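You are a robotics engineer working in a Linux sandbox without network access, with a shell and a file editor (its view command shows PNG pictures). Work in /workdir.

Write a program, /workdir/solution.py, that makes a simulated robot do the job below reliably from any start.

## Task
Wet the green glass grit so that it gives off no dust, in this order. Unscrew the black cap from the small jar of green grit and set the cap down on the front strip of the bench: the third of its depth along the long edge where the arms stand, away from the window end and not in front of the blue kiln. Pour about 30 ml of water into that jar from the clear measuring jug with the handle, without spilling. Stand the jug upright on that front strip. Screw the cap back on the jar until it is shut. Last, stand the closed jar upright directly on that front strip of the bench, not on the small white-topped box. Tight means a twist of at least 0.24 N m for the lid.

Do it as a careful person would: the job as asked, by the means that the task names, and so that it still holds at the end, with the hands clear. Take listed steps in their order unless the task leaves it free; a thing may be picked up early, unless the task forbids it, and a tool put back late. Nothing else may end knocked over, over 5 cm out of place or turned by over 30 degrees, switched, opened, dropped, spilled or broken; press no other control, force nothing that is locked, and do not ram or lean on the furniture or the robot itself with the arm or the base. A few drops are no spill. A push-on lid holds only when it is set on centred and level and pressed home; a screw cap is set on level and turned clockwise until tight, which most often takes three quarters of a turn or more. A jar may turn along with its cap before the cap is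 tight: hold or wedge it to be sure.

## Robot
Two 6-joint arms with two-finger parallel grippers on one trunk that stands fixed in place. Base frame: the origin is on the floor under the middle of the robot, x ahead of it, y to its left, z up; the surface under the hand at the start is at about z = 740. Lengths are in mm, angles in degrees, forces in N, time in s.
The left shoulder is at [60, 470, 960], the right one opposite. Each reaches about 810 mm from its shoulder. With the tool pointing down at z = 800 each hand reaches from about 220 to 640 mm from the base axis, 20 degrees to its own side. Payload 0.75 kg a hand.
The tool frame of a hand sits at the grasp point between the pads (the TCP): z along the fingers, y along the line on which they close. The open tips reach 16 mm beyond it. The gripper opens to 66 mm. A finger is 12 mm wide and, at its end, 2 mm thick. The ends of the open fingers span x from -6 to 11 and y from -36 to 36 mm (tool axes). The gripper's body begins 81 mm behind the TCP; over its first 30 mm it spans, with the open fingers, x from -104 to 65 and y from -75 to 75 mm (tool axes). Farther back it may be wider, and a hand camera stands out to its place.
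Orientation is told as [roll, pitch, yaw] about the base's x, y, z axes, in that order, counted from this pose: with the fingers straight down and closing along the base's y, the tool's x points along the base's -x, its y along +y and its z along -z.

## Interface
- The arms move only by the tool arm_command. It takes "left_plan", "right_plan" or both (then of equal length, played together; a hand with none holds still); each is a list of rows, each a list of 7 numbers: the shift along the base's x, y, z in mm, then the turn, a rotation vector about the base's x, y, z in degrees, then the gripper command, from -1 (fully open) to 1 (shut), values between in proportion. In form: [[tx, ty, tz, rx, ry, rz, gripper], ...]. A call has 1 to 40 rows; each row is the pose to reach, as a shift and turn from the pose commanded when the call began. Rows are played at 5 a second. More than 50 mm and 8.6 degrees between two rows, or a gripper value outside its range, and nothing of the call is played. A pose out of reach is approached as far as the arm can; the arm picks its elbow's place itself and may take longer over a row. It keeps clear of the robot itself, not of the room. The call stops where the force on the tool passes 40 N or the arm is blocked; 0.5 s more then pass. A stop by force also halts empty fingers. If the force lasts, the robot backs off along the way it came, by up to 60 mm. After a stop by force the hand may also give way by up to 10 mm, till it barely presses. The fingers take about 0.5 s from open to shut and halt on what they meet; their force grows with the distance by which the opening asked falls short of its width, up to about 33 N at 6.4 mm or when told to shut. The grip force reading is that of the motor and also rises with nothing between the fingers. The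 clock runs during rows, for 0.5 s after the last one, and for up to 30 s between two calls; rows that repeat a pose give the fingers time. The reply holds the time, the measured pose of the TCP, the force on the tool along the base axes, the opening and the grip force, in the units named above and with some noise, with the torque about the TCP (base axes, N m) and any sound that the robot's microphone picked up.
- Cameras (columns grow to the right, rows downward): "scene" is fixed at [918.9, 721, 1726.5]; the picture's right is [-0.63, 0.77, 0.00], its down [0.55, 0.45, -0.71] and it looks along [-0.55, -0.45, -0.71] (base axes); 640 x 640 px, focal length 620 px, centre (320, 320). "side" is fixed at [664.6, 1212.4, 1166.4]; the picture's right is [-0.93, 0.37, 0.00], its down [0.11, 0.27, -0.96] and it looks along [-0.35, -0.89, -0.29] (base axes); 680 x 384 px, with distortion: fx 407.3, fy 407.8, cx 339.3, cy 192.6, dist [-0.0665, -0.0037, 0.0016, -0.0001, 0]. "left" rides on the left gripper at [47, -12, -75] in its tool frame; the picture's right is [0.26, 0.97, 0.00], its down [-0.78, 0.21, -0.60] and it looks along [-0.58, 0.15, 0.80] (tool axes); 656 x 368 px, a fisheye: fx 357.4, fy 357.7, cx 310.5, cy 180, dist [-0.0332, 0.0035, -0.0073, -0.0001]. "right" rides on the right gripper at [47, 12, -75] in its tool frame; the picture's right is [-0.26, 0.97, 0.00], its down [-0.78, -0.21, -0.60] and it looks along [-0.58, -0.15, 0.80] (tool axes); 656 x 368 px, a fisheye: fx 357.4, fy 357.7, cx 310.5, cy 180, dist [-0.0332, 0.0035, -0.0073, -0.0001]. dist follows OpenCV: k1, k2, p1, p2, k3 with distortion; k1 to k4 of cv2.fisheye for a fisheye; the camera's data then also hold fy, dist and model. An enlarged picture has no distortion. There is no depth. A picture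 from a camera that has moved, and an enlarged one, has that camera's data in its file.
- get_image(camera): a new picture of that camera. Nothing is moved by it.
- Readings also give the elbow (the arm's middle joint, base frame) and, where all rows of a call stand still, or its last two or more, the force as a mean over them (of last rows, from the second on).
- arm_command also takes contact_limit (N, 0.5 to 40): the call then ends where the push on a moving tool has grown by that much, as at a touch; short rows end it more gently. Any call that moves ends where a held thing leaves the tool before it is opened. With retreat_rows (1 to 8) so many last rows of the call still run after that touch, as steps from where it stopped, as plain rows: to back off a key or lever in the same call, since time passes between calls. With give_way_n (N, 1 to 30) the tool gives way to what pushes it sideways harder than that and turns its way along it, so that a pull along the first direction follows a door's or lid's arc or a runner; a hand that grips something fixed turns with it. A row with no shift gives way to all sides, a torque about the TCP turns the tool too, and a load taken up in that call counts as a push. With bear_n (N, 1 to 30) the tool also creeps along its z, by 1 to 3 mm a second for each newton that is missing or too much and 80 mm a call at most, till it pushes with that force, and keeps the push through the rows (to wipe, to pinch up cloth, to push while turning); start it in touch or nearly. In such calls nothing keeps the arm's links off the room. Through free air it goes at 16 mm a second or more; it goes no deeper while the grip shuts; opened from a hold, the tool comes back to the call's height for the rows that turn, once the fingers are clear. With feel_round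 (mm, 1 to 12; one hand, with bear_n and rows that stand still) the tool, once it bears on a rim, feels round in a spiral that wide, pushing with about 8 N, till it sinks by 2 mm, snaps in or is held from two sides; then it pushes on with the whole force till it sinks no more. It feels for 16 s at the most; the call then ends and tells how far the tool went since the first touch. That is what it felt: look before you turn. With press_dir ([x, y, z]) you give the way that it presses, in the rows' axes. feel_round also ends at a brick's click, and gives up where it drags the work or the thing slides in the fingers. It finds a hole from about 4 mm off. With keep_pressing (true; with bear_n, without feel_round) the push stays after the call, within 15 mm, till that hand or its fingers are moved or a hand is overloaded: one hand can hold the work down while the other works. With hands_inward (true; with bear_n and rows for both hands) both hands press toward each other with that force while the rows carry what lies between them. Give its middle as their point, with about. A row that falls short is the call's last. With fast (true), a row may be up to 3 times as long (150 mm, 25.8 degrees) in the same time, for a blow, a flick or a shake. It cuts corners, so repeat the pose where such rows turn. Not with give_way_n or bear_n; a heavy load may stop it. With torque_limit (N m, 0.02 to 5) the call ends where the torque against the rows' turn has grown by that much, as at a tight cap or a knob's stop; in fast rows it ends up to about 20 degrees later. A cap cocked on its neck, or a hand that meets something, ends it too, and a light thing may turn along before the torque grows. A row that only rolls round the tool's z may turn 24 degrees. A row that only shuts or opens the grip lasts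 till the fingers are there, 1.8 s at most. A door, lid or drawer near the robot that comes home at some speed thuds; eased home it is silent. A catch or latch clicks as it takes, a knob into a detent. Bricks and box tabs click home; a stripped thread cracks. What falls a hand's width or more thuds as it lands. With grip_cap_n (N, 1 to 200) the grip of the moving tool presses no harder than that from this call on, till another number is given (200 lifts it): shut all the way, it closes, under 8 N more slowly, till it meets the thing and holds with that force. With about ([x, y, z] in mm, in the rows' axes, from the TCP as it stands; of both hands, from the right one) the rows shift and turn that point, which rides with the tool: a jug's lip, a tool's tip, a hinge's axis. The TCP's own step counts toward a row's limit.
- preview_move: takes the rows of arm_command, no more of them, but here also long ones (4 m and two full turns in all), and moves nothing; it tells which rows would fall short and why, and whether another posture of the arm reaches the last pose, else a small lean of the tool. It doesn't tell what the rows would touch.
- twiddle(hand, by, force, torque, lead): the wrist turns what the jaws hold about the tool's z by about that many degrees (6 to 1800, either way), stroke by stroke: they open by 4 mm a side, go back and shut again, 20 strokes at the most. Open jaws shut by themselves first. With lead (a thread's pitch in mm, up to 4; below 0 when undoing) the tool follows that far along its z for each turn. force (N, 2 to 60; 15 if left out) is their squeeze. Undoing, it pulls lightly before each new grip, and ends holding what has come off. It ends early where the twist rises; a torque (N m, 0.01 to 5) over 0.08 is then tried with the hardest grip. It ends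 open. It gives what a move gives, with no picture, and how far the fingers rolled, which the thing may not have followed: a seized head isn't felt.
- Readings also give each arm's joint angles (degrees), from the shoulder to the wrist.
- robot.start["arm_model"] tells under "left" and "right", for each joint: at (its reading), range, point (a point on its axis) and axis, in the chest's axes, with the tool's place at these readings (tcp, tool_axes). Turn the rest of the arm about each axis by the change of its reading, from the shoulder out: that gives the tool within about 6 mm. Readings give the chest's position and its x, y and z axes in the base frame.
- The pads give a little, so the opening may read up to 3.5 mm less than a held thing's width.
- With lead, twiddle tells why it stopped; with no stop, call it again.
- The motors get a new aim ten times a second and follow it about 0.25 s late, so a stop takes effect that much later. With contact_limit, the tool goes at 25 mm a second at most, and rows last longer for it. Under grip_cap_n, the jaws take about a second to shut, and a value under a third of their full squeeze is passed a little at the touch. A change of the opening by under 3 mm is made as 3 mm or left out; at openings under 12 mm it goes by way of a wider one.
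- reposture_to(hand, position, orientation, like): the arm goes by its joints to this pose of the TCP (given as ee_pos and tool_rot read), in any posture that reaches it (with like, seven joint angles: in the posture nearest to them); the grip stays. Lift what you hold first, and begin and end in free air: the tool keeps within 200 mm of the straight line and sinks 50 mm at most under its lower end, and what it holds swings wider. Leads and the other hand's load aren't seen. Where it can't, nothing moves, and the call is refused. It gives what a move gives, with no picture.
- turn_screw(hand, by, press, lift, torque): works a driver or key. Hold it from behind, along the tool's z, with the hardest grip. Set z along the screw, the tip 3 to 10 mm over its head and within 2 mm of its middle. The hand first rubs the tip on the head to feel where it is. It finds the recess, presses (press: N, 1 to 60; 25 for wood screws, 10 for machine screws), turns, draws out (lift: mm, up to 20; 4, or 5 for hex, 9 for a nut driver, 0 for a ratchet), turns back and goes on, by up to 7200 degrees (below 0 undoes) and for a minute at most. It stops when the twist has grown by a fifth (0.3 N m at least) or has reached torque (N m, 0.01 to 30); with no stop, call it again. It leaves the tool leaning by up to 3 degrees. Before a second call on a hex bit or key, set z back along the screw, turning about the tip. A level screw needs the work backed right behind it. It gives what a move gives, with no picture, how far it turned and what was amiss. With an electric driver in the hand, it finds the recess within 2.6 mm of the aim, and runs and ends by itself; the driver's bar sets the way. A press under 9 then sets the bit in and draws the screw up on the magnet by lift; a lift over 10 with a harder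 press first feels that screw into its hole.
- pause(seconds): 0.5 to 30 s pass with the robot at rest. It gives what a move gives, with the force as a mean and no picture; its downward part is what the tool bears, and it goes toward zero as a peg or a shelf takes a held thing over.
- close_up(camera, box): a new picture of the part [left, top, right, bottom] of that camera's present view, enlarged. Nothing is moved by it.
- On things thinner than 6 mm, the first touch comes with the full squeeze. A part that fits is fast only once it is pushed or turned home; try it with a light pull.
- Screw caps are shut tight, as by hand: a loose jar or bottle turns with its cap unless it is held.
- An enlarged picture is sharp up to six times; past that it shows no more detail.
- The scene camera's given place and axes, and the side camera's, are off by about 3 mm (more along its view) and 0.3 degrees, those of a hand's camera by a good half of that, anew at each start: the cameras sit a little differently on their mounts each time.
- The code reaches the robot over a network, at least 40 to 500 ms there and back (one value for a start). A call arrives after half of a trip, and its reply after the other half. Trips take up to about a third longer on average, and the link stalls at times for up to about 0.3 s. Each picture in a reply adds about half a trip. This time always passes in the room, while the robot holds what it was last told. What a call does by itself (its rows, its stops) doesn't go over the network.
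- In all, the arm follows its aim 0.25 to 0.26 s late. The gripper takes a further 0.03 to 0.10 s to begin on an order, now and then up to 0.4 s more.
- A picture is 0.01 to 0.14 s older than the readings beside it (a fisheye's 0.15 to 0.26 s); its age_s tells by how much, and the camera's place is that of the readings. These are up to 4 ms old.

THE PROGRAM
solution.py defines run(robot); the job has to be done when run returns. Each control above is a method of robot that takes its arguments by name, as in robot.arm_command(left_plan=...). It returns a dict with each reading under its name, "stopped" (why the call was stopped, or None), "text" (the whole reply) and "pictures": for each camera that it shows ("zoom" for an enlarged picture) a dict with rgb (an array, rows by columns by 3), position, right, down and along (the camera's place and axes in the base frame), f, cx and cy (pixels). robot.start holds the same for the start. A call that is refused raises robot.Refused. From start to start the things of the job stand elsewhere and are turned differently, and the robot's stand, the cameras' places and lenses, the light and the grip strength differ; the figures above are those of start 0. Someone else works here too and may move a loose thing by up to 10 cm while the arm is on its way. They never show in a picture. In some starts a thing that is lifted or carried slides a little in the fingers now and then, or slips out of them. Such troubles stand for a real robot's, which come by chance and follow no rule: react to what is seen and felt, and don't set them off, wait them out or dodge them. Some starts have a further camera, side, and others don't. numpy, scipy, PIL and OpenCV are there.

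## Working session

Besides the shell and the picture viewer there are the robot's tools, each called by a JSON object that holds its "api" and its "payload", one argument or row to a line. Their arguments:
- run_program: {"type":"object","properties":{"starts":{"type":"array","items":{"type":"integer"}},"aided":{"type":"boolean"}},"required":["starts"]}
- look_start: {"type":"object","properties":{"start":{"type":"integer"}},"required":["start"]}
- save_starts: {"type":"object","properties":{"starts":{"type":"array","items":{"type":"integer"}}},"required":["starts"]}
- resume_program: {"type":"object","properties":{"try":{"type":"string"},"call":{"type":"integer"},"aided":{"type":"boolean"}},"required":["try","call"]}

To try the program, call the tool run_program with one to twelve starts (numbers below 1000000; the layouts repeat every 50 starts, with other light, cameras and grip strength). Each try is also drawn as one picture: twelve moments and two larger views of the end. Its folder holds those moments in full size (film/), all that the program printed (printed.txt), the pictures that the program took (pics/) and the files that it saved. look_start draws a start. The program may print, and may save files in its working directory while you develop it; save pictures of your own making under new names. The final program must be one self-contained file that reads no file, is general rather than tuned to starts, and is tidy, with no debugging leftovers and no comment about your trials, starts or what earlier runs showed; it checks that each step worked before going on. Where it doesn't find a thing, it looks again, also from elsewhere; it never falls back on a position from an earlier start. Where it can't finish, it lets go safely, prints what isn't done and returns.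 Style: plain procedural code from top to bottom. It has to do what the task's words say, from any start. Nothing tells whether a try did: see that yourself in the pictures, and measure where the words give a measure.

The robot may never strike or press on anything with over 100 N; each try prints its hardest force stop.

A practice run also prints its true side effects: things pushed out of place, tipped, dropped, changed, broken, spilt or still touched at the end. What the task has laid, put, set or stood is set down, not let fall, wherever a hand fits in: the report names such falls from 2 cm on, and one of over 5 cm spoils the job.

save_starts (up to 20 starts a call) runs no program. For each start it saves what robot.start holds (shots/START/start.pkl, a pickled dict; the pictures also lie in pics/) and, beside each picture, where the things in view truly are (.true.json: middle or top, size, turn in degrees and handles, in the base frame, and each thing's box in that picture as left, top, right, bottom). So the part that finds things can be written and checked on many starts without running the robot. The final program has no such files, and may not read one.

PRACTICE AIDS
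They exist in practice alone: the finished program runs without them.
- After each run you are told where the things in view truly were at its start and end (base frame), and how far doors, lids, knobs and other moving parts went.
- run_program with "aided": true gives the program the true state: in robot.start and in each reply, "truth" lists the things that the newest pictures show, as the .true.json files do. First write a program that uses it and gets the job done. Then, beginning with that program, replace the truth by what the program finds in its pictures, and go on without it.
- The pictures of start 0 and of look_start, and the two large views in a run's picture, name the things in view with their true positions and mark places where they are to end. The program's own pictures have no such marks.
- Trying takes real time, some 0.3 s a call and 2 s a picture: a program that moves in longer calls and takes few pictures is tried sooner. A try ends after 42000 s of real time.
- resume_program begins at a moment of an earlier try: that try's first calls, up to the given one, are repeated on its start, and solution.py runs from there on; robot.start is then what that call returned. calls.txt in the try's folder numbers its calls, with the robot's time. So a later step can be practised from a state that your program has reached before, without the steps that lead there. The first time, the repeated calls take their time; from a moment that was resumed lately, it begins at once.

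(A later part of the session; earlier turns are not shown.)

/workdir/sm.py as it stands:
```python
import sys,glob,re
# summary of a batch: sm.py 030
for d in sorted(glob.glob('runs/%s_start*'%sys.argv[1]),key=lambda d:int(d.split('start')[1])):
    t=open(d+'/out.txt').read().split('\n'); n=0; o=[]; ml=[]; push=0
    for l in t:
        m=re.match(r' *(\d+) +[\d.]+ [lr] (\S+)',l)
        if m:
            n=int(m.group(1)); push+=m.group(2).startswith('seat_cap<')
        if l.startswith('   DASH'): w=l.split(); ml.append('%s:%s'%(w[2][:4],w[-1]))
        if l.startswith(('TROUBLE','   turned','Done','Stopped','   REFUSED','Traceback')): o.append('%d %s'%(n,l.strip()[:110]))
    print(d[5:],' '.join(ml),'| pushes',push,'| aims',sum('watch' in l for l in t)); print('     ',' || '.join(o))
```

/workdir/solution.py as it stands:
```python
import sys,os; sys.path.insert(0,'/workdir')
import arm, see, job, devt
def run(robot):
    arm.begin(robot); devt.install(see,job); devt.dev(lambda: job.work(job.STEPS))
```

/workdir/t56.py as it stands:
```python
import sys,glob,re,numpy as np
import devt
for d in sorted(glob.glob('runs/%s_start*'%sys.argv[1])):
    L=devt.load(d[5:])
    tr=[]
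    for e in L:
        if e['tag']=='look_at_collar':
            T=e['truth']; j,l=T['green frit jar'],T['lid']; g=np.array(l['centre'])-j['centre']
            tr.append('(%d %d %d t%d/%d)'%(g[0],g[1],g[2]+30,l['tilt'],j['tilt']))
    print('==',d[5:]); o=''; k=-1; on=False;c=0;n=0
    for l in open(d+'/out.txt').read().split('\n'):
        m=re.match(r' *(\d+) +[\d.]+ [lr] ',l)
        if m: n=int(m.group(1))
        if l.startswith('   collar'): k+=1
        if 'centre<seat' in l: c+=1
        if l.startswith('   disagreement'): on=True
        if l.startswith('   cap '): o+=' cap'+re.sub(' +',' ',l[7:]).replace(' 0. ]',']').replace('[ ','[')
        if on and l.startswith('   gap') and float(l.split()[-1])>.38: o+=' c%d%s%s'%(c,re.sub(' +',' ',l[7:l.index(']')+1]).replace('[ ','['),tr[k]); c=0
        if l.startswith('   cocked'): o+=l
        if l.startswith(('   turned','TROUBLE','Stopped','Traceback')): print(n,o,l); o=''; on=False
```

{"api": "run_program", "payload": {
  "starts": [200,202,205,206,208,209,210,214,216,218,219,221],
  "aided": true
}}

```text
start 200: the program ran to its end; ended at 391 s after 214 calls; force stops 0; side effects: none; picture: runs/039_start200/film.png
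truly, at the start (base frame, mm): green frit jar middle [380.0, -100.0, 842.0], turned -90.0 degrees; lid middle [380.0, -100.0, 876.0], turned -90.0 degrees; bench front strip top [400.0, 200.0, 740.0], turned -90.0 degrees; measuring jug middle [354.0, 216.0, 812.0], turned -63.0 degrees; dark lens box middle [380.0, -100.0, 773.0], turned -90.0 degrees; lighter button middle [555.0, 287.0, 761.0], slid to -0.0 (shut 0.0, open 6.0); ultraviolet lamp slider middle [555.0, 21.0, 769.0], slid to -0.0 (shut 0.0, open 8.0); spark lighter middle [555.0, 257.0, 750.0], turned -90.0 degrees; ultraviolet hand lamp middle [555.0, 23.0, 754.0], turned -90.0 degrees
truly, at the end (base frame, mm): green frit jar middle [389.0, -266.0, 776.0], turned -101.0 degrees; lid middle [389.0, -266.0, 810.0], turned 4.0 degrees; bench front strip top [400.0, 200.0, 740.0], turned -90.0 degrees; measuring jug middle [433.0, 177.0, 812.0], turned 57.0 degrees; dark lens box middle [380.0, -100.0, 773.0], turned -90.0 degrees; ultraviolet lamp slider middle [555.0, 21.0, 769.0], slid to -0.0 (shut 0.0, open 8.0); ultraviolet hand lamp middle [555.0, 23.0, 754.0], turned -90.0 degrees; lid middle [635.0, -95.0, 810.0], turned -90.0 degrees; lid middle [650.0, -30.0, 810.0], turned -90.0 degrees; coral frit jar middle [635.0, -95.0, 776.0], turned -90.0 degrees; quench jar middle [625.0, -180.0, 790.0], turned -90.0 degrees; cobalt frit jar middle [650.0, -30.0, 776.0], turned -90.0 degrees; scrap glass tin middle [600.0, -285.0, 770.0], turned -90.0 degrees; frit dish middle [685.0, 55.0, 753.0], turned -90.0 degrees; white rod end middle [624.0, -285.0, 747.0], turned -76.0 degrees
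truly, parts that move: lighter button slides from 0 (shut) to 6 (open) mm: -0 at the start, -0 to -0 on the way, -0 at the end; ultraviolet lamp slider slides from 0 (shut) to 8 (open) mm: -0 at the start, -0 to -0 on the way, -0 at the end; tweezer arm turns from 0 (shut) to 5 (open) degrees: -0 at the start, -0 to -0 on the way, -0 at the end; kiln door turns from 0 (shut) to 92 (open) degrees: 0 at the start, 0 to 0 on the way, 0 at the end; kiln rod flap turns from 0 (shut) to 120 (open) degrees: -0 at the start, -0 to -0 on the way, -0 at the end; top drawer slides from 0 (shut) to 290 (open) mm: 0 at the start, 0 to 0 on the way, 0 at the end

start 202: the program ran to its end; ended at 410 s after 218 calls; force stops 0; side effects: none; picture: runs/039_start202/film.png
truly, at the start (base frame, mm): green frit jar middle [380.0, -150.0, 842.0], turned -90.0 degrees; lid middle [380.0, -150.0, 876.0], turned -90.0 degrees; bench front strip top [400.0, 150.0, 740.0], turned -90.0 degrees; measuring jug middle [416.0, 160.0, 812.0], turned 103.0 degrees; dark lens box middle [380.0, -150.0, 773.0], turned -90.0 degrees
truly, at the end (base frame, mm): green frit jar middle [389.0, -318.0, 776.0], turned -110.0 degrees; lid middle [389.0, -318.0, 810.0], turned -16.0 degrees; bench front strip top [400.0, 150.0, 740.0], turned -90.0 degrees; measuring jug middle [431.0, 178.0, 812.0], turned 67.0 degrees; dark lens box middle [380.0, -150.0, 773.0], turned -90.0 degrees; ultraviolet lamp slider middle [555.0, -29.0, 769.0], slid to -0.0 (shut 0.0, open 8.0); ultraviolet hand lamp middle [555.0, -27.0, 754.0], turned -90.0 degrees; lid middle [635.0, -145.0, 810.0], turned -90.0 degrees; lid middle [650.0, -80.0, 810.0], turned -90.0 degrees; coral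 frit jar middle [635.0, -145.0, 776.0], turned -90.0 degrees; quench jar middle [625.0, -230.0, 790.0], turned -90.0 degrees; cobalt frit jar middle [650.0, -80.0, 776.0], turned -90.0 degrees; scrap glass tin middle [600.0, -335.0, 770.0], turned -90.0 degrees; sea green rod end middle [592.0, -335.0, 747.0], turned -92.0 degrees; coral rod end middle [608.0, -335.0, 747.0], turned -84.0 degrees; frit dish middle [685.0, 5.0, 753.0], turned -90.0 degrees
truly, parts that move: lighter button slides from 0 (shut) to 6 (open) mm: -0 at the start, -0 to -0 on the way, -0 at the end; ultraviolet lamp slider slides from 0 (shut) to 8 (open) mm: -0 at the start, -0 to -0 on the way, -0 at the end; tweezer arm turns from 0 (shut) to 5 (open) degrees: -0 at the start, -0 to -0 on the way, -0 at the end; kiln door turns from 0 (shut) to 92 (open) degrees: 0 at the start, 0 to 0 on the way, 0 at the end

start 205: the program ran to its end; ended at 365 s after 210 calls; force stops 0; side effects: none; picture: runs/039_start205/film.png
truly, at the start (base frame, mm): green frit jar middle [330.0, -150.0, 842.0], turned -90.0 degrees; lid middle [330.0, -150.0, 876.0], turned -90.0 degrees; bench front strip top [350.0, 150.0, 740.0], turned -90.0 degrees; measuring jug middle [341.0, 66.0, 812.0], turned 116.0 degrees; dark lens box middle [330.0, -150.0, 773.0], turned -90.0 degrees; lid middle [585.0, -145.0, 810.0], turned -90.0 degrees; quench jar middle [575.0, -230.0, 790.0], turned -90.0 degrees; scrap glass tin middle [550.0, -335.0, 770.0], turned -90.0 degrees; lid middle [600.0, -80.0, 810.0], turned -90.0 degrees; coral frit jar middle [585.0, -145.0, 776.0], turned -90.0 degrees; ultraviolet lamp slider middle [505.0, -29.0, 769.0], slid to -0.0 (shut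 0.0, open 8.0); coral rod end middle [558.0, -335.0, 747.0], turned -84.0 degrees; lighter button middle [505.0, 237.0, 761.0], slid to -0.0 (shut 0.0, open 6.0); white rod end middle [574.0, -335.0, 747.0], turned -76.0 degrees; ultraviolet hand lamp middle [505.0, -27.0, 754.0], turned -90.0 degrees; spark lighter middle [505.0, 207.0, 750.0], turned -90.0 degrees
truly, at the end (base frame, mm): green frit jar middle [337.0, -314.0, 776.0], turned -108.0 degrees; lid middle [337.0, -314.0, 810.0], turned -36.0 degrees; bench front strip top [350.0, 150.0, 740.0], turned -90.0 degrees; measuring jug middle [399.0, 129.0, 812.0], turned 61.0 degrees; dark lens box middle [330.0, -150.0, 773.0], turned -90.0 degrees; ultraviolet lamp slider middle [505.0, -29.0, 769.0], slid to -0.0 (shut 0.0, open 8.0); ultraviolet hand lamp middle [505.0, -27.0, 754.0], turned -90.0 degrees; lid middle [585.0, -145.0, 810.0], turned -90.0 degrees; lid middle [600.0, -80.0, 810.0], turned -90.0 degrees; coral frit jar middle [585.0, -145.0, 776.0], turned -90.0 degrees; quench jar middle [575.0, -230.0, 790.0], turned -90.0 degrees; cobalt frit jar middle [600.0, -80.0, 776.0], turned -90.0 degrees; scrap glass tin middle [550.0, -335.0, 770.0], turned -90.0 degrees; frit dish middle [635.0, 5.0, 753.0], turned -90.0 degrees; white rod end middle [574.0, -335.0, 747.0], turned -76.0 degrees
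truly, parts that move: ultraviolet lamp slider slides from 0 (shut) to 8 (open) mm: -0 at the start, -0 to -0 on the way, -0 at the end; lighter button slides from 0 (shut) to 6 (open) mm: -0 at the start, -0 to -0 on the way, -0 at the end; tweezer arm turns from 0 (shut) to 5 (open) degrees: -0 at the start, -0 to -0 on the way, -0 at the end; kiln door turns from 0 (shut) to 92 (open) degrees: 0 at the start, 0 to 0 on the way, 0 at the end

start 206: the program ran to its end; ended at 363 s after 223 calls; force stops 0; side effects: none; picture: runs/039_start206/film.png
truly, at the start (base frame, mm): green frit jar middle [380.0, -150.0, 842.0], turned -90.0 degrees; lid middle [380.0, -150.0, 876.0], turned -90.0 degrees; bench front strip top [400.0, 150.0, 740.0], turned -90.0 degrees; measuring jug middle [438.0, 218.0, 812.0], turned 86.0 degrees; dark lens box middle [380.0, -150.0, 773.0], turned -90.0 degrees; lid middle [635.0, -145.0, 810.0], turned -90.0 degrees; ultraviolet lamp slider middle [555.0, -29.0, 769.0], slid to -0.0 (shut 0.0, open 8.0); ultraviolet hand lamp middle [555.0, -27.0, 754.0], turned -90.0 degrees; quench jar middle [625.0, -230.0, 790.0], turned -90.0 degrees
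truly, at the end (base frame, mm): green frit jar middle [390.0, -319.0, 776.0], turned -111.0 degrees; lid middle [390.0, -319.0, 810.0], turned -16.0 degrees; bench front strip top [400.0, 150.0, 740.0], turned -90.0 degrees; measuring jug middle [422.0, 197.0, 812.0], turned 68.0 degrees; dark lens box middle [380.0, -149.0, 773.0], turned -90.0 degrees; ultraviolet lamp slider middle [555.0, -29.0, 769.0], slid to -0.0 (shut 0.0, open 8.0); ultraviolet hand lamp middle [555.0, -27.0, 754.0], turned -90.0 degrees; lid middle [635.0, -145.0, 810.0], turned -90.0 degrees; lid middle [650.0, -80.0, 810.0], turned -90.0 degrees; coral frit jar middle [635.0, -145.0, 776.0], turned -90.0 degrees; quench jar middle [625.0, -230.0, 790.0], turned -90.0 degrees; cobalt frit jar middle [650.0, -80.0, 776.0], turned -90.0 degrees; scrap glass tin middle [600.0, -335.0, 770.0], turned -90.0 degrees; frit dish middle [685.0, 5.0, 753.0], turned -90.0 degrees; white rod end middle [624.0, -335.0, 747.0], turned -76.0 degrees
truly, parts that move: ultraviolet lamp slider slides from 0 (shut) to 8 (open) mm: -0 at the start, -0 to -0 on the way, -0 at the end; lighter button slides from 0 (shut) to 6 (open) mm: -0 at the start, -0 to -0 on the way, -0 at the end; tweezer arm turns from 0 (shut) to 5 (open) degrees: -0 at the start, -0 to -0 on the way, -0 at the end; kiln door turns from 0 (shut) to 92 (open) degrees: 0 at the start, 0 to 0 on the way, 0 at the end; kiln rod flap turns from 0 (shut) to 120 (open) degrees: -0 at the start, -0 to -0 on the way, -0 at the end; top drawer slides from 0 (shut) to 290 (open) mm: 0 at the start, 0 to 0 on the way, 0 at the end

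start 208: the program ran to its end; ended at 359 s after 208 calls; force stops 0; side effects: none; picture: runs/039_start208/film.png
truly, at the start (base frame, mm): green frit jar middle [380.0, -100.0, 842.0], turned -90.0 degrees; lid middle [380.0, -100.0, 876.0], turned -90.0 degrees; bench front strip top [400.0, 200.0, 740.0], turned -90.0 degrees; measuring jug middle [419.0, 231.0, 812.0], turned -172.0 degrees; dark lens box middle [380.0, -100.0, 773.0], turned -90.0 degrees; ultraviolet lamp slider middle [555.0, 21.0, 769.0], slid to -0.0 (shut 0.0, open 8.0); lighter button middle [555.0, 287.0, 761.0], slid to -0.0 (shut 0.0, open 6.0); ultraviolet hand lamp middle [555.0, 23.0, 754.0], turned -90.0 degrees; spark lighter middle [555.0, 257.0, 750.0], turned -90.0 degrees
truly, at the end (base frame, mm): green frit jar middle [388.0, -270.0, 776.0], turned -110.0 degrees; lid middle [388.0, -270.0, 810.0], turned -11.0 degrees; bench front strip top [400.0, 200.0, 740.0], turned -90.0 degrees; measuring jug middle [439.0, 187.0, 812.0], turned 57.0 degrees; dark lens box middle [380.0, -100.0, 773.0], turned -90.0 degrees; ultraviolet lamp slider middle [555.0, 21.0, 769.0], slid to -0.0 (shut 0.0, open 8.0); ultraviolet hand lamp middle [555.0, 23.0, 754.0], turned -90.0 degrees; lid middle [635.0, -95.0, 810.0], turned -90.0 degrees; lid middle [650.0, -30.0, 810.0], turned -90.0 degrees; coral frit jar middle [635.0, -95.0, 776.0], turned -90.0 degrees; quench jar middle [625.0, -180.0, 790.0], turned -90.0 degrees; cobalt frit jar middle [650.0, -30.0, 776.0], turned -90.0 degrees; scrap glass tin middle [600.0, -285.0, 770.0], turned -90.0 degrees; sea green rod end middle [592.0, -285.0, 747.0], turned -92.0 degrees; frit dish middle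 [685.0, 55.0, 753.0], turned -90.0 degrees; white rod end middle [624.0, -285.0, 747.0], turned -76.0 degrees
truly, parts that move: ultraviolet lamp slider slides from 0 (shut) to 8 (open) mm: -0 at the start, -0 to -0 on the way, -0 at the end; lighter button slides from 0 (shut) to 6 (open) mm: -0 at the start, -0 to -0 on the way, -0 at the end; tweezer arm turns from 0 (shut) to 5 (open) degrees: -0 at the start, -0 to -0 on the way, -0 at the end; kiln door turns from 0 (shut) to 92 (open) degrees: 0 at the start, 0 to 0 on the way, 0 at the end

start 209: the program ran to its end; ended at 437 s after 223 calls; force stops 0; side effects: none; picture: runs/039_start209/film.png
truly, at the start (base frame, mm): green frit jar middle [380.0, -150.0, 842.0], turned -90.0 degrees; lid middle [380.0, -150.0, 876.0], turned -90.0 degrees; bench front strip top [400.0, 150.0, 740.0], turned -90.0 degrees; measuring jug middle [433.0, 142.0, 812.0], turned -103.0 degrees; dark lens box middle [380.0, -150.0, 773.0], turned -90.0 degrees; ultraviolet lamp slider middle [555.0, -29.0, 769.0], slid to -0.0 (shut 0.0, open 8.0); ultraviolet hand lamp middle [555.0, -27.0, 754.0], turned -90.0 degrees
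truly, at the end (base frame, mm): green frit jar middle [393.0, -316.0, 776.0], turned -110.0 degrees; lid middle [393.0, -316.0, 810.0], turned -36.0 degrees; bench front strip top [400.0, 150.0, 740.0], turned -90.0 degrees; measuring jug middle [437.0, 166.0, 812.0], turned 62.0 degrees; dark lens box middle [380.0, -150.0, 773.0], turned -90.0 degrees; ultraviolet lamp slider middle [555.0, -29.0, 769.0], slid to -0.0 (shut 0.0, open 8.0); ultraviolet hand lamp middle [555.0, -27.0, 754.0], turned -90.0 degrees; lid middle [635.0, -145.0, 810.0], turned -90.0 degrees; lid middle [650.0, -80.0, 810.0], turned -90.0 degrees; coral frit jar middle [635.0, -145.0, 776.0], turned -90.0 degrees; quench jar middle [625.0, -230.0, 790.0], turned -90.0 degrees; cobalt frit jar middle [650.0, -80.0, 776.0], turned -90.0 degrees; cobalt rod end middle [576.0, -335.0, 747.0], turned -100.0 degrees; scrap glass tin middle [600.0, -335.0, 770.0], turned -90.0 degrees; sea green rod end middle [592.0, -335.0, 747.0], turned -92.0 degrees; frit dish middle [685.0, 5.0, 753.0], turned -90.0 degrees
truly, parts that move: ultraviolet lamp slider slides from 0 (shut) to 8 (open) mm: -0 at the start, -0 to -0 on the way, -0 at the end; lighter button slides from 0 (shut) to 6 (open) mm: -0 at the start, -0 to -0 on the way, -0 at the end; tweezer arm turns from 0 (shut) to 5 (open) degrees: -0 at the start, -0 to -0 on the way, -0 at the end; kiln rod flap turns from 0 (shut) to 120 (open) degrees: -0 at the start, -0 to -0 on the way, -0 at the end; kiln door turns from 0 (shut) to 92 (open) degrees: 0 at the start, 0 to 0 on the way, 0 at the end

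start 210: the program ran to its end; ended at 415 s after 210 calls; force stops 0; side effects: none; picture: runs/039_start210/film.png
truly, at the start (base frame, mm): green frit jar middle [380.0, -100.0, 842.0], turned -90.0 degrees; lid middle [380.0, -100.0, 876.0], turned -90.0 degrees; bench front strip top [400.0, 200.0, 740.0], turned -90.0 degrees; measuring jug middle [381.0, 150.0, 812.0], turned 134.0 degrees; dark lens box middle [380.0, -100.0, 773.0], turned -90.0 degrees; lighter button middle [555.0, 287.0, 761.0], slid to -0.0 (shut 0.0, open 6.0); ultraviolet lamp slider middle [555.0, 21.0, 769.0], slid to -0.0 (shut 0.0, open 8.0); spark lighter middle [555.0, 258.0, 750.0], turned -90.0 degrees; ultraviolet hand lamp middle [555.0, 23.0, 754.0], turned -90.0 degrees
truly, at the end (base frame, mm): green frit jar middle [389.0, -265.0, 776.0], turned -109.0 degrees; lid middle [389.0, -265.0, 810.0], turned -22.0 degrees; bench front strip top [400.0, 200.0, 740.0], turned -90.0 degrees; measuring jug middle [445.0, 186.0, 812.0], turned 64.0 degrees; dark lens box middle [380.0, -100.0, 773.0], turned -90.0 degrees; ultraviolet lamp slider middle [555.0, 21.0, 769.0], slid to -0.0 (shut 0.0, open 8.0); ultraviolet hand lamp middle [555.0, 23.0, 754.0], turned -90.0 degrees; lid middle [635.0, -95.0, 810.0], turned -90.0 degrees; lid middle [650.0, -30.0, 810.0], turned -90.0 degrees; coral frit jar middle [635.0, -95.0, 776.0], turned -90.0 degrees; quench jar middle [625.0, -180.0, 790.0], turned -90.0 degrees; cobalt frit jar middle [650.0, -30.0, 776.0], turned -90.0 degrees; scrap glass tin middle [600.0, -285.0, 770.0], turned -90.0 degrees; frit dish middle [685.0, 55.0, 753.0], turned -90.0 degrees; white rod end middle [624.0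, -285.0, 747.0], turned -76.0 degrees
truly, parts that move: lighter button slides from 0 (shut) to 6 (open) mm: -0 at the start, -0 to -0 on the way, -0 at the end; ultraviolet lamp slider slides from 0 (shut) to 8 (open) mm: -0 at the start, -0 to -0 on the way, -0 at the end; tweezer arm turns from 0 (shut) to 5 (open) degrees: -0 at the start, -0 to -0 on the way, -0 at the end; kiln door turns from 0 (shut) to 92 (open) degrees: 0 at the start, 0 to 0 on the way, 0 at the end; kiln rod flap turns from 0 (shut) to 120 (open) degrees: -0 at the start, -0 to -0 on the way, -0 at the end; top drawer slides from 0 (shut) to 290 (open) mm: 0 at the start, 0 to 0 on the way, 0 at the end

start 214: the program ran to its end; ended at 374 s after 232 calls; force stops 0; side effects: none; picture: runs/039_start214/film.png
truly, at the start (base frame, mm): green frit jar middle [380.0, -150.0, 842.0], turned -90.0 degrees; lid middle [380.0, -150.0, 876.0], turned -90.0 degrees; bench front strip top [400.0, 150.0, 740.0], turned -90.0 degrees; measuring jug middle [422.0, 109.0, 812.0], turned -178.0 degrees; dark lens box middle [380.0, -150.0, 773.0], turned -90.0 degrees
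truly, at the end (base frame, mm): green frit jar middle [390.0, -316.0, 776.0], turned -110.0 degrees; lid middle [390.0, -316.0, 810.0], turned -36.0 degrees; bench front strip top [400.0, 150.0, 740.0], turned -90.0 degrees; measuring jug middle [447.0, 173.0, 812.0], turned 69.0 degrees; dark lens box middle [379.0, -150.0, 773.0], turned -90.0 degrees; ultraviolet hand lamp middle [555.0, -27.0, 754.0], turned -90.0 degrees; lid middle [635.0, -145.0, 810.0], turned -90.0 degrees; lid middle [650.0, -80.0, 810.0], turned -90.0 degrees; coral frit jar middle [635.0, -145.0, 776.0], turned -90.0 degrees; quench jar middle [625.0, -230.0, 790.0], turned -90.0 degrees; cobalt frit jar middle [650.0, -80.0, 776.0], turned -90.0 degrees; scrap glass tin middle [600.0, -335.0, 770.0], turned -90.0 degrees; frit dish middle [685.0, 5.0, 753.0], turned -90.0 degrees; white rod end middle [624.0, -335.0, 747.0], turned -76.0 degrees
truly, parts that move: ultraviolet lamp slider slides from 0 (shut) to 8 (open) mm: -0 at the start, -0 to -0 on the way, -0 at the end; lighter button slides from 0 (shut) to 6 (open) mm: -0 at the start, -0 to -0 on the way, -0 at the end; tweezer arm turns from 0 (shut) to 5 (open) degrees: -0 at the start, -0 to -0 on the way, -0 at the end; kiln door turns from 0 (shut) to 92 (open) degrees: 0 at the start, 0 to 0 on the way, 0 at the end; kiln rod flap turns from 0 (shut) to 120 (open) degrees: -0 at the start, -0 to -0 on the way, -0 at the end; top drawer slides from 0 (shut) to 290 (open) mm: 0 at the start, 0 to 0 on the way, 0 at the end

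start 216: the program ran to its end; ended at 369 s after 217 calls; force stops 0; side effects: none; picture: runs/039_start216/film.png
truly, at the start (base frame, mm): green frit jar middle [380.0, -100.0, 842.0], turned -90.0 degrees; lid middle [380.0, -100.0, 876.0], turned -90.0 degrees; bench front strip top [400.0, 200.0, 740.0], turned -90.0 degrees; measuring jug middle [362.0, 244.0, 812.0], turned 152.0 degrees; dark lens box middle [380.0, -100.0, 773.0], turned -90.0 degrees; ultraviolet lamp slider middle [555.0, 21.0, 769.0], slid to -0.0 (shut 0.0, open 8.0); ultraviolet hand lamp middle [555.0, 23.0, 754.0], turned -90.0 degrees; lid middle [635.0, -95.0, 810.0], turned -90.0 degrees
truly, at the end (base frame, mm): green frit jar middle [390.0, -269.0, 776.0], turned -106.0 degrees; lid middle [390.0, -269.0, 810.0], turned -14.0 degrees; bench front strip top [400.0, 200.0, 740.0], turned -90.0 degrees; measuring jug middle [443.0, 193.0, 812.0], turned 69.0 degrees; dark lens box middle [380.0, -100.0, 773.0], turned -90.0 degrees; ultraviolet lamp slider middle [555.0, 21.0, 769.0], slid to -0.0 (shut 0.0, open 8.0); ultraviolet hand lamp middle [555.0, 23.0, 754.0], turned -90.0 degrees; lid middle [635.0, -95.0, 810.0], turned -90.0 degrees; lid middle [650.0, -30.0, 810.0], turned -90.0 degrees; coral frit jar middle [635.0, -95.0, 776.0], turned -90.0 degrees; quench jar middle [625.0, -180.0, 790.0], turned -90.0 degrees; cobalt frit jar middle [650.0, -30.0, 776.0], turned -90.0 degrees; scrap glass tin middle [600.0, -285.0, 770.0], turned -90.0 degrees; frit dish middle [685.0, 55.0, 753.0], turned -90.0 degrees; white rod end middle [624.0, -285.0, 747.0], turned -76.0 degrees
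truly, parts that move: ultraviolet lamp slider slides from 0 (shut) to 8 (open) mm: -0 at the start, -0 to -0 on the way, -0 at the end; lighter button slides from 0 (shut) to 6 (open) mm: -0 at the start, -0 to -0 on the way, -0 at the end; tweezer arm turns from 0 (shut) to 5 (open) degrees: -0 at the start, -0 to -0 on the way, -0 at the end; kiln door turns from 0 (shut) to 92 (open) degrees: 0 at the start, 0 to 0 on the way, 0 at the end; kiln rod flap turns from 0 (shut) to 120 (open) degrees: -0 at the start, -0 to -0 on the way, -0 at the end; top drawer slides from 0 (shut) to 290 (open) mm: 0 at the start, 0 to 0 on the way, 0 at the end

start 218: the program ran to its end; ended at 355 s after 211 calls; force stops 0; side effects: none; picture: runs/039_start218/film.png
truly, at the start (base frame, mm): green frit jar middle [380.0, -150.0, 842.0], turned -90.0 degrees; lid middle [380.0, -150.0, 876.0], turned -90.0 degrees; bench front strip top [400.0, 150.0, 740.0], turned -90.0 degrees; measuring jug middle [413.0, 114.0, 812.0], turned -119.0 degrees; dark lens box middle [380.0, -150.0, 773.0], turned -90.0 degrees; ultraviolet lamp slider middle [555.0, -29.0, 769.0], slid to -0.0 (shut 0.0, open 8.0); ultraviolet hand lamp middle [555.0, -27.0, 754.0], turned -90.0 degrees
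truly, at the end (base frame, mm): green frit jar middle [389.0, -321.0, 776.0], turned -110.0 degrees; lid middle [389.0, -321.0, 810.0], turned -24.0 degrees; bench front strip top [400.0, 150.0, 740.0], turned -90.0 degrees; measuring jug middle [453.0, 174.0, 812.0], turned 68.0 degrees; dark lens box middle [380.0, -150.0, 773.0], turned -90.0 degrees; ultraviolet lamp slider middle [555.0, -29.0, 769.0], slid to -0.0 (shut 0.0, open 8.0); ultraviolet hand lamp middle [555.0, -27.0, 754.0], turned -90.0 degrees; lid middle [635.0, -145.0, 810.0], turned -90.0 degrees; lid middle [650.0, -80.0, 810.0], turned -90.0 degrees; coral frit jar middle [635.0, -145.0, 776.0], turned -90.0 degrees; quench jar middle [625.0, -230.0, 790.0], turned -90.0 degrees; cobalt frit jar middle [650.0, -80.0, 776.0], turned -90.0 degrees; cobalt rod end middle [576.0, -335.0, 747.0], turned -100.0 degrees; scrap glass tin middle [600.0, -335.0, 770.0], turned -90.0 degrees; sea green rod end middle [592.0, -335.0, 747.0], turned -92.0 degrees; coral rod end middle [608.0, -335.0, 747.0], turned -84.0 degrees
truly, parts that move: ultraviolet lamp slider slides from 0 (shut) to 8 (open) mm: -0 at the start, -0 to -0 on the way, -0 at the end; lighter button slides from 0 (shut) to 6 (open) mm: -0 at the start, -0 to -0 on the way, -0 at the end; tweezer arm turns from 0 (shut) to 5 (open) degrees: -0 at the start, -0 to -0 on the way, -0 at the end; kiln door turns from 0 (shut) to 92 (open) degrees: 0 at the start, 0 to 0 on the way, 0 at the end

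start 219: the program ran to its end; ended at 371 s after 227 calls; force stops 0; side effects: none; picture: runs/039_start219/film.png
truly, at the start (base frame, mm): green frit jar middle [380.0, -150.0, 842.0], turned -90.0 degrees; lid middle [380.0, -150.0, 876.0], turned -90.0 degrees; bench front strip top [400.0, 150.0, 740.0], turned -90.0 degrees; measuring jug middle [375.0, 237.0, 812.0], turned 64.0 degrees; dark lens box middle [380.0, -150.0, 773.0], turned -90.0 degrees; ultraviolet lamp slider middle [555.0, -29.0, 769.0], slid to -0.0 (shut 0.0, open 8.0); ultraviolet hand lamp middle [555.0, -27.0, 754.0], turned -90.0 degrees
truly, at the end (base frame, mm): green frit jar middle [387.0, -314.0, 776.0], turned -105.0 degrees; lid middle [387.0, -314.0, 810.0], turned -25.0 degrees; measuring jug middle [419.0, 183.0, 812.0], turned 70.0 degrees; dark lens box middle [380.0, -150.0, 773.0], turned -90.0 degrees; ultraviolet lamp slider middle [555.0, -29.0, 769.0], slid to -0.0 (shut 0.0, open 8.0); ultraviolet hand lamp middle [555.0, -27.0, 754.0], turned -90.0 degrees; lid middle [635.0, -145.0, 810.0], turned -90.0 degrees; lid middle [650.0, -80.0, 810.0], turned -90.0 degrees; coral frit jar middle [635.0, -145.0, 776.0], turned -90.0 degrees; quench jar middle [625.0, -230.0, 790.0], turned -90.0 degrees; cobalt frit jar middle [650.0, -80.0, 776.0], turned -90.0 degrees; scrap glass tin middle [600.0, -335.0, 770.0], turned -90.0 degrees; frit dish middle [685.0, 5.0, 753.0], turned -90.0 degrees; white rod end middle [624.0, -335.0, 747.0], turned -76.0 degrees
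truly, parts that move: ultraviolet lamp slider slides from 0 (shut) to 8 (open) mm: -0 at the start, -0 to -0 on the way, -0 at the end; lighter button slides from 0 (shut) to 6 (open) mm: -0 at the start, -0 to -0 on the way, -0 at the end; tweezer arm turns from 0 (shut) to 5 (open) degrees: -0 at the start, -0 to -0 on the way, -0 at the end; kiln door turns from 0 (shut) to 92 (open) degrees: 0 at the start, 0 to 0 on the way, 0 at the end; kiln rod flap turns from 0 (shut) to 120 (open) degrees: -0 at the start, -0 to -0 on the way, -0 at the end; top drawer slides from 0 (shut) to 290 (open) mm: 0 at the start, 0 to 0 on the way, 0 at the end

start 221: the program ran to its end; ended at 410 s after 242 calls; force stops 0; side effects: none; picture: runs/039_start221/film.png
truly, at the start (base frame, mm): green frit jar middle [430.0, -150.0, 842.0], turned -90.0 degrees; lid middle [430.0, -150.0, 876.0], turned -90.0 degrees; bench front strip top [450.0, 150.0, 740.0], turned -90.0 degrees; measuring jug middle [422.0, 82.0, 812.0], turned -43.0 degrees; dark lens box middle [430.0, -150.0, 773.0], turned -90.0 degrees; lid middle [685.0, -145.0, 810.0], turned -90.0 degrees; quench jar middle [675.0, -230.0, 790.0], turned -90.0 degrees
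truly, at the end (base frame, mm): green frit jar middle [442.0, -321.0, 776.0], turned -107.0 degrees; lid middle [442.0, -321.0, 810.0], turned -7.0 degrees; bench front strip top [450.0, 150.0, 740.0], turned -90.0 degrees; measuring jug middle [487.0, 260.0, 812.0], turned 71.0 degrees; dark lens box middle [430.0, -150.0, 773.0], turned -90.0 degrees; ultraviolet lamp slider middle [605.0, -29.0, 769.0], slid to -0.0 (shut 0.0, open 8.0); ultraviolet hand lamp middle [605.0, -27.0, 754.0], turned -90.0 degrees; lid middle [685.0, -145.0, 810.0], turned -90.0 degrees; lid middle [700.0, -80.0, 810.0], turned -90.0 degrees; coral frit jar middle [685.0, -145.0, 776.0], turned -90.0 degrees; quench jar middle [675.0, -230.0, 790.0], turned -90.0 degrees; cobalt frit jar middle [700.0, -80.0, 776.0], turned -90.0 degrees; scrap glass tin middle [650.0, -335.0, 770.0], turned -90.0 degrees; frit dish middle [735.0, 5.0, 753.0], turned -90.0 degrees; white rod end middle [674.0, -335.0, 747.0], turned -76.0 degrees
truly, parts that move: ultraviolet lamp slider slides from 0 (shut) to 8 (open) mm: -0 at the start, -0 to -0 on the way, -0 at the end; lighter button slides from 0 (shut) to 6 (open) mm: -0 at the start, -0 to -0 on the way, -0 at the end; tweezer arm turns from 0 (shut) to 5 (open) degrees: -0 at the start, -0 to -0 on the way, -0 at the end; kiln door turns from 0 (shut) to 92 (open) degrees: 0 at the start, 0 to 0 on the way, 0 at the end; kiln rod flap turns from 0 (shut) to 120 (open) degrees: -0 at the start, -0 to -0 on the way, -0 at the end; top drawer slides from 0 (shut) to 290 (open) mm: 0 at the start, 0 to 0 on the way, 0 at the end
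```

```bash
cd /workdir; python3 sm.py 039; grep -h "   pulled" runs/039_start*/out.txt | awk '{print $NF}' | sort -n | tr '\n' ' '; echo; python3 t56.py 039 | sed -E 's/\([^)]*\)//g' | cut -c1-220 | grep -v "^=="; cat t29.py
```

```text
039_start200 63.0:0.0 66.2:0.0 69.4:0.0 72.7:5.0 75.5:23.1 75.5:28.8 | pushes 0 | aims 4
      201 turned 266 slit 0.06 || 214 Done: about 29 ml of water are in the jar, and it is shut.
039_start202 63.0:0.0 66.2:0.0 69.4:0.0 72.7:4.6 75.5:23.9 75.3:31.6 | pushes 0 | aims 4
      205 turned 264 slit 0.06 || 218 Done: about 32 ml of water are in the jar, and it is shut.
039_start205 63.0:0.0 66.2:0.0 69.4:1.9 72.5:16.6 73.6:29.6 | pushes 0 | aims 4
      197 turned 286 slit 0.21 || 210 Done: about 30 ml of water are in the jar, and it is shut.
039_start206 63.0:0.0 66.2:0.0 69.4:0.2 72.7:11.6 74.4:24.3 74.2:32.5 | pushes 0 | aims 4
      210 turned 263 slit -0.0 || 223 Done: about 32 ml of water are in the jar, and it is shut.
039_start208 63.0:0.0 66.2:0.0 69.4:0.8 72.7:13.2 74.2:28.8 | pushes 0 | aims 4
      195 turned 266 slit 0.17 || 208 Done: about 29 ml of water are in the jar, and it is shut.
039_start209 63.0:0.0 66.2:0.0 69.4:0.2 72.7:20.0 73.1:26.3 | pushes 0 | aims 4
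      210 turned 286 slit 0.21 || 223 Done: about 26 ml of water are in the jar, and it is shut.
039_start210 63.0:0.0 66.2:0.0 69.4:2.1 72.5:17.2 73.4:29.2 | pushes 0 | aims 4
      197 turned 270 slit 0.17 || 210 Done: about 29 ml of water are in the jar, and it is shut.
039_start214 63.0:0.0 66.2:0.0 69.4:0.0 72.7:2.3 75.7:15.6 76.9:29.6 | pushes 0 | aims 4
      219 turned 287 slit 0.09 || 232 Done: about 30 ml of water are in the jar, and it is shut.
039_start216 63.0:0.0 66.2:0.0 69.4:1.5 72.7:8.4 75.0:25.2 74.5:30.8 | pushes 0 | aims 4
      204 turned 262 slit 0.04 || 217 Done: about 31 ml of water are in the jar, and it is shut.
039_start218 63.0:0.0 66.2:0.0 69.4:1.5 72.7:11.6 74.4:28.4 | pushes 0 | aims 4
      198 turned 271 slit -0.01 || 211 Done: about 28 ml of water are in the jar, and it is shut.
039_start219 63.0:0.0 66.2:0.0 69.4:0.0 72.7:6.5 75.2:18.3 76.1:29.6 | pushes 0 | aims 4
      214 turned 282 slit 0.12 || 227 Done: about 30 ml of water are in the jar, and it is shut.
039_start221 63.0:0.0 66.2:0.0 69.4:0.0 72.7:7.8 75.0:23.9 74.8:30.8 | pushes 0 | aims 4
      229 turned 263 slit -0.02 || 242 Done: about 31 ml of water are in the jar, and it is shut.
1.6 1.6 1.9 2.1 2.2 2.3 2.4 2.4 2.4 2.5 2.6 2.9 12.2 12.7 12.8 12.9 12.9 13.1 14.6 15.0 15.7 15.9 16.6 17.4 
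201  cap[-4.9 1.2] 0.78 c0[-2.1 1.8 78.7] c6[0.6 1.6 74.3] c4[0. 0.1 68. ] c0[0.7 0.1 66.8]    turned 266 slit 0.06
205  cap[-3.4 1.6] 0.83 c0[-1.2 4.1 81.5] c5[0.2 1.4 75.8] c4[1.4 0.4 73. ] c3[0.1 -0.1 67.7] c0[0.5 -0.1 67.4]    turned 264 slit 0.06
197  cap[-3.4 0.2] 0.81 c0[0.1 0.5 76. ] c0[-0.1 0.7 76. ] c2[0.4 -0.3 68.6] c0[-0.1 0.3 67.7]    turned 286 slit 0.21
210  cap[-2.3 0.3] 0.8 c0[4.5 2.4 82.9] c1[0.8 0.7 78.5] c0[-0.6 0.9 74.6] c6[-0.3 -0.5 70.3] c0[0.1 0.1 67.9] c0[-0.1 0.6 67.9]    turned 263 slit -0.0
195  cap[-1. -0.3] 0.74 c0[2.5 -0.7 77.8] c1[-0. 1. 77.5] c2[-0.4 -0.3 72.4] c0[0.4 -0.7 66.8] c0[0.1 0.4 67.9]    turned 266 slit 0.17
210  cap[-3.8 1.] 0.82 c0[1. 2.5 82.3] c6[1.4 1. 76.3] c4[-0.1 0.6 69.9] c0[-0.7 1.4 69. ]    turned 286 slit 0.21
197  cap[-2.3 0.] 0.82 c0[1.4 0.8 80.1] c1[-0.3 -0.6 75.5] c3[-0.3 0.2 71.3] c0[-0. -0.1 67.7] c0[-0.2 0.5 67.6]    turned 270 slit 0.17
219  cap[-2.5 -0.5] 0.83 c0[0.1 2.9 79. ] c4[1.1 1.2 76.1] c4[1.3 0.6 73.6] c6[0.1 0.2 69.2] c0[1.3 0.5 66.7]    turned 287 slit 0.09
204  cap[-1.3 0.2] 0.81 c0[0. 2.4 77.4] c2[0.6 0.4 75.9] c0[0.5 -1. 72.1] c0[0.3 -0.4 67.3] c0[0. 0.6 67. ]    turned 262 slit 0.04
198  cap[-1.1 -1.1] 0.74 c0[0.7 2.8 78.7] c2[0.2 0.1 77. ] c0[-0.4 -1. 71.9] c0[0.4 -0.8 66.8] c0[0.2 0.7 67.6]    turned 271 slit -0.01
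214  cap[-1.8 -0.6] 0.79 c0[-1. 3.6 78.5] c6[0.7 0.2 76.1] c2[-0.4 0.4 72.6] c0[0. 0.1 69.4] c0[0.1 1.2 68.4]    turned 282 slit 0.12
229  cap[-2.6 0.8] 0.8 c0[-0. 0.7 78.5] c2[1.6 0.7 75.5] c6[0.9 0.6 71.5] c0[0.2 0.3 68.3] c0[-0.3 0.7 68.1]    turned 263 slit -0.02
from dv import *
import sys
def unroll(e,k=8):
    p=e['picture']
    P,R=true_jug(e['truth']['measuring jug'])
    P,R,m=fit([p],lambda eye:np.r_[jug_body_outline(eye),arc(49.8,1,*visible_half(eye,50),40)],P,LEVEL,[4,4,0,0,0,0])
    zs=np.linspace(35,-5,40*k); an=np.linspace(-75,75,450)
    g=P+(jug_wall(zs)-2.4)[:,None,None]*heading(bearing(p['position']-P)+an)+zs[:,None,None]*UP
    im=sample(p['rgb'],project(p,g))[...,::-1].astype(float); im=np.ascontiguousarray(np.clip(128+2.5*(im-im.mean((0,1))),0,255).astype(np.uint8))
    for z in range(0,35,5):
        v=int((35-z)*k); im[v,::6]=(0,255,255); cv2.putText(im,str(z),(2,v-2),0,.4,(0,255,255),1)
    return im,m
rows=[]
for run in sys.argv[1:]:
    L=runlog(run); ims=[]
    a=[e for e in L if e['tag']=='wet_grit' and e['camera']!='left_zoom'][-2:]; b=[e for e in L if e['tag'] in('after','stand_jug') and e['camera']!='left_zoom'][-2:]
    for e in (a[0],b[0],a[1],b[1]):
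        im,m=unroll(e); cv2.putText(im,'%s %s %s %.2f'%(run,e['tag'],e['camera'],m),(30,14),0,.45,(255,255,255),1); ims.append(im)
    rows.append(np.hstack(ims))
cv2.imwrite('view/a.png',np.vstack(rows))
```

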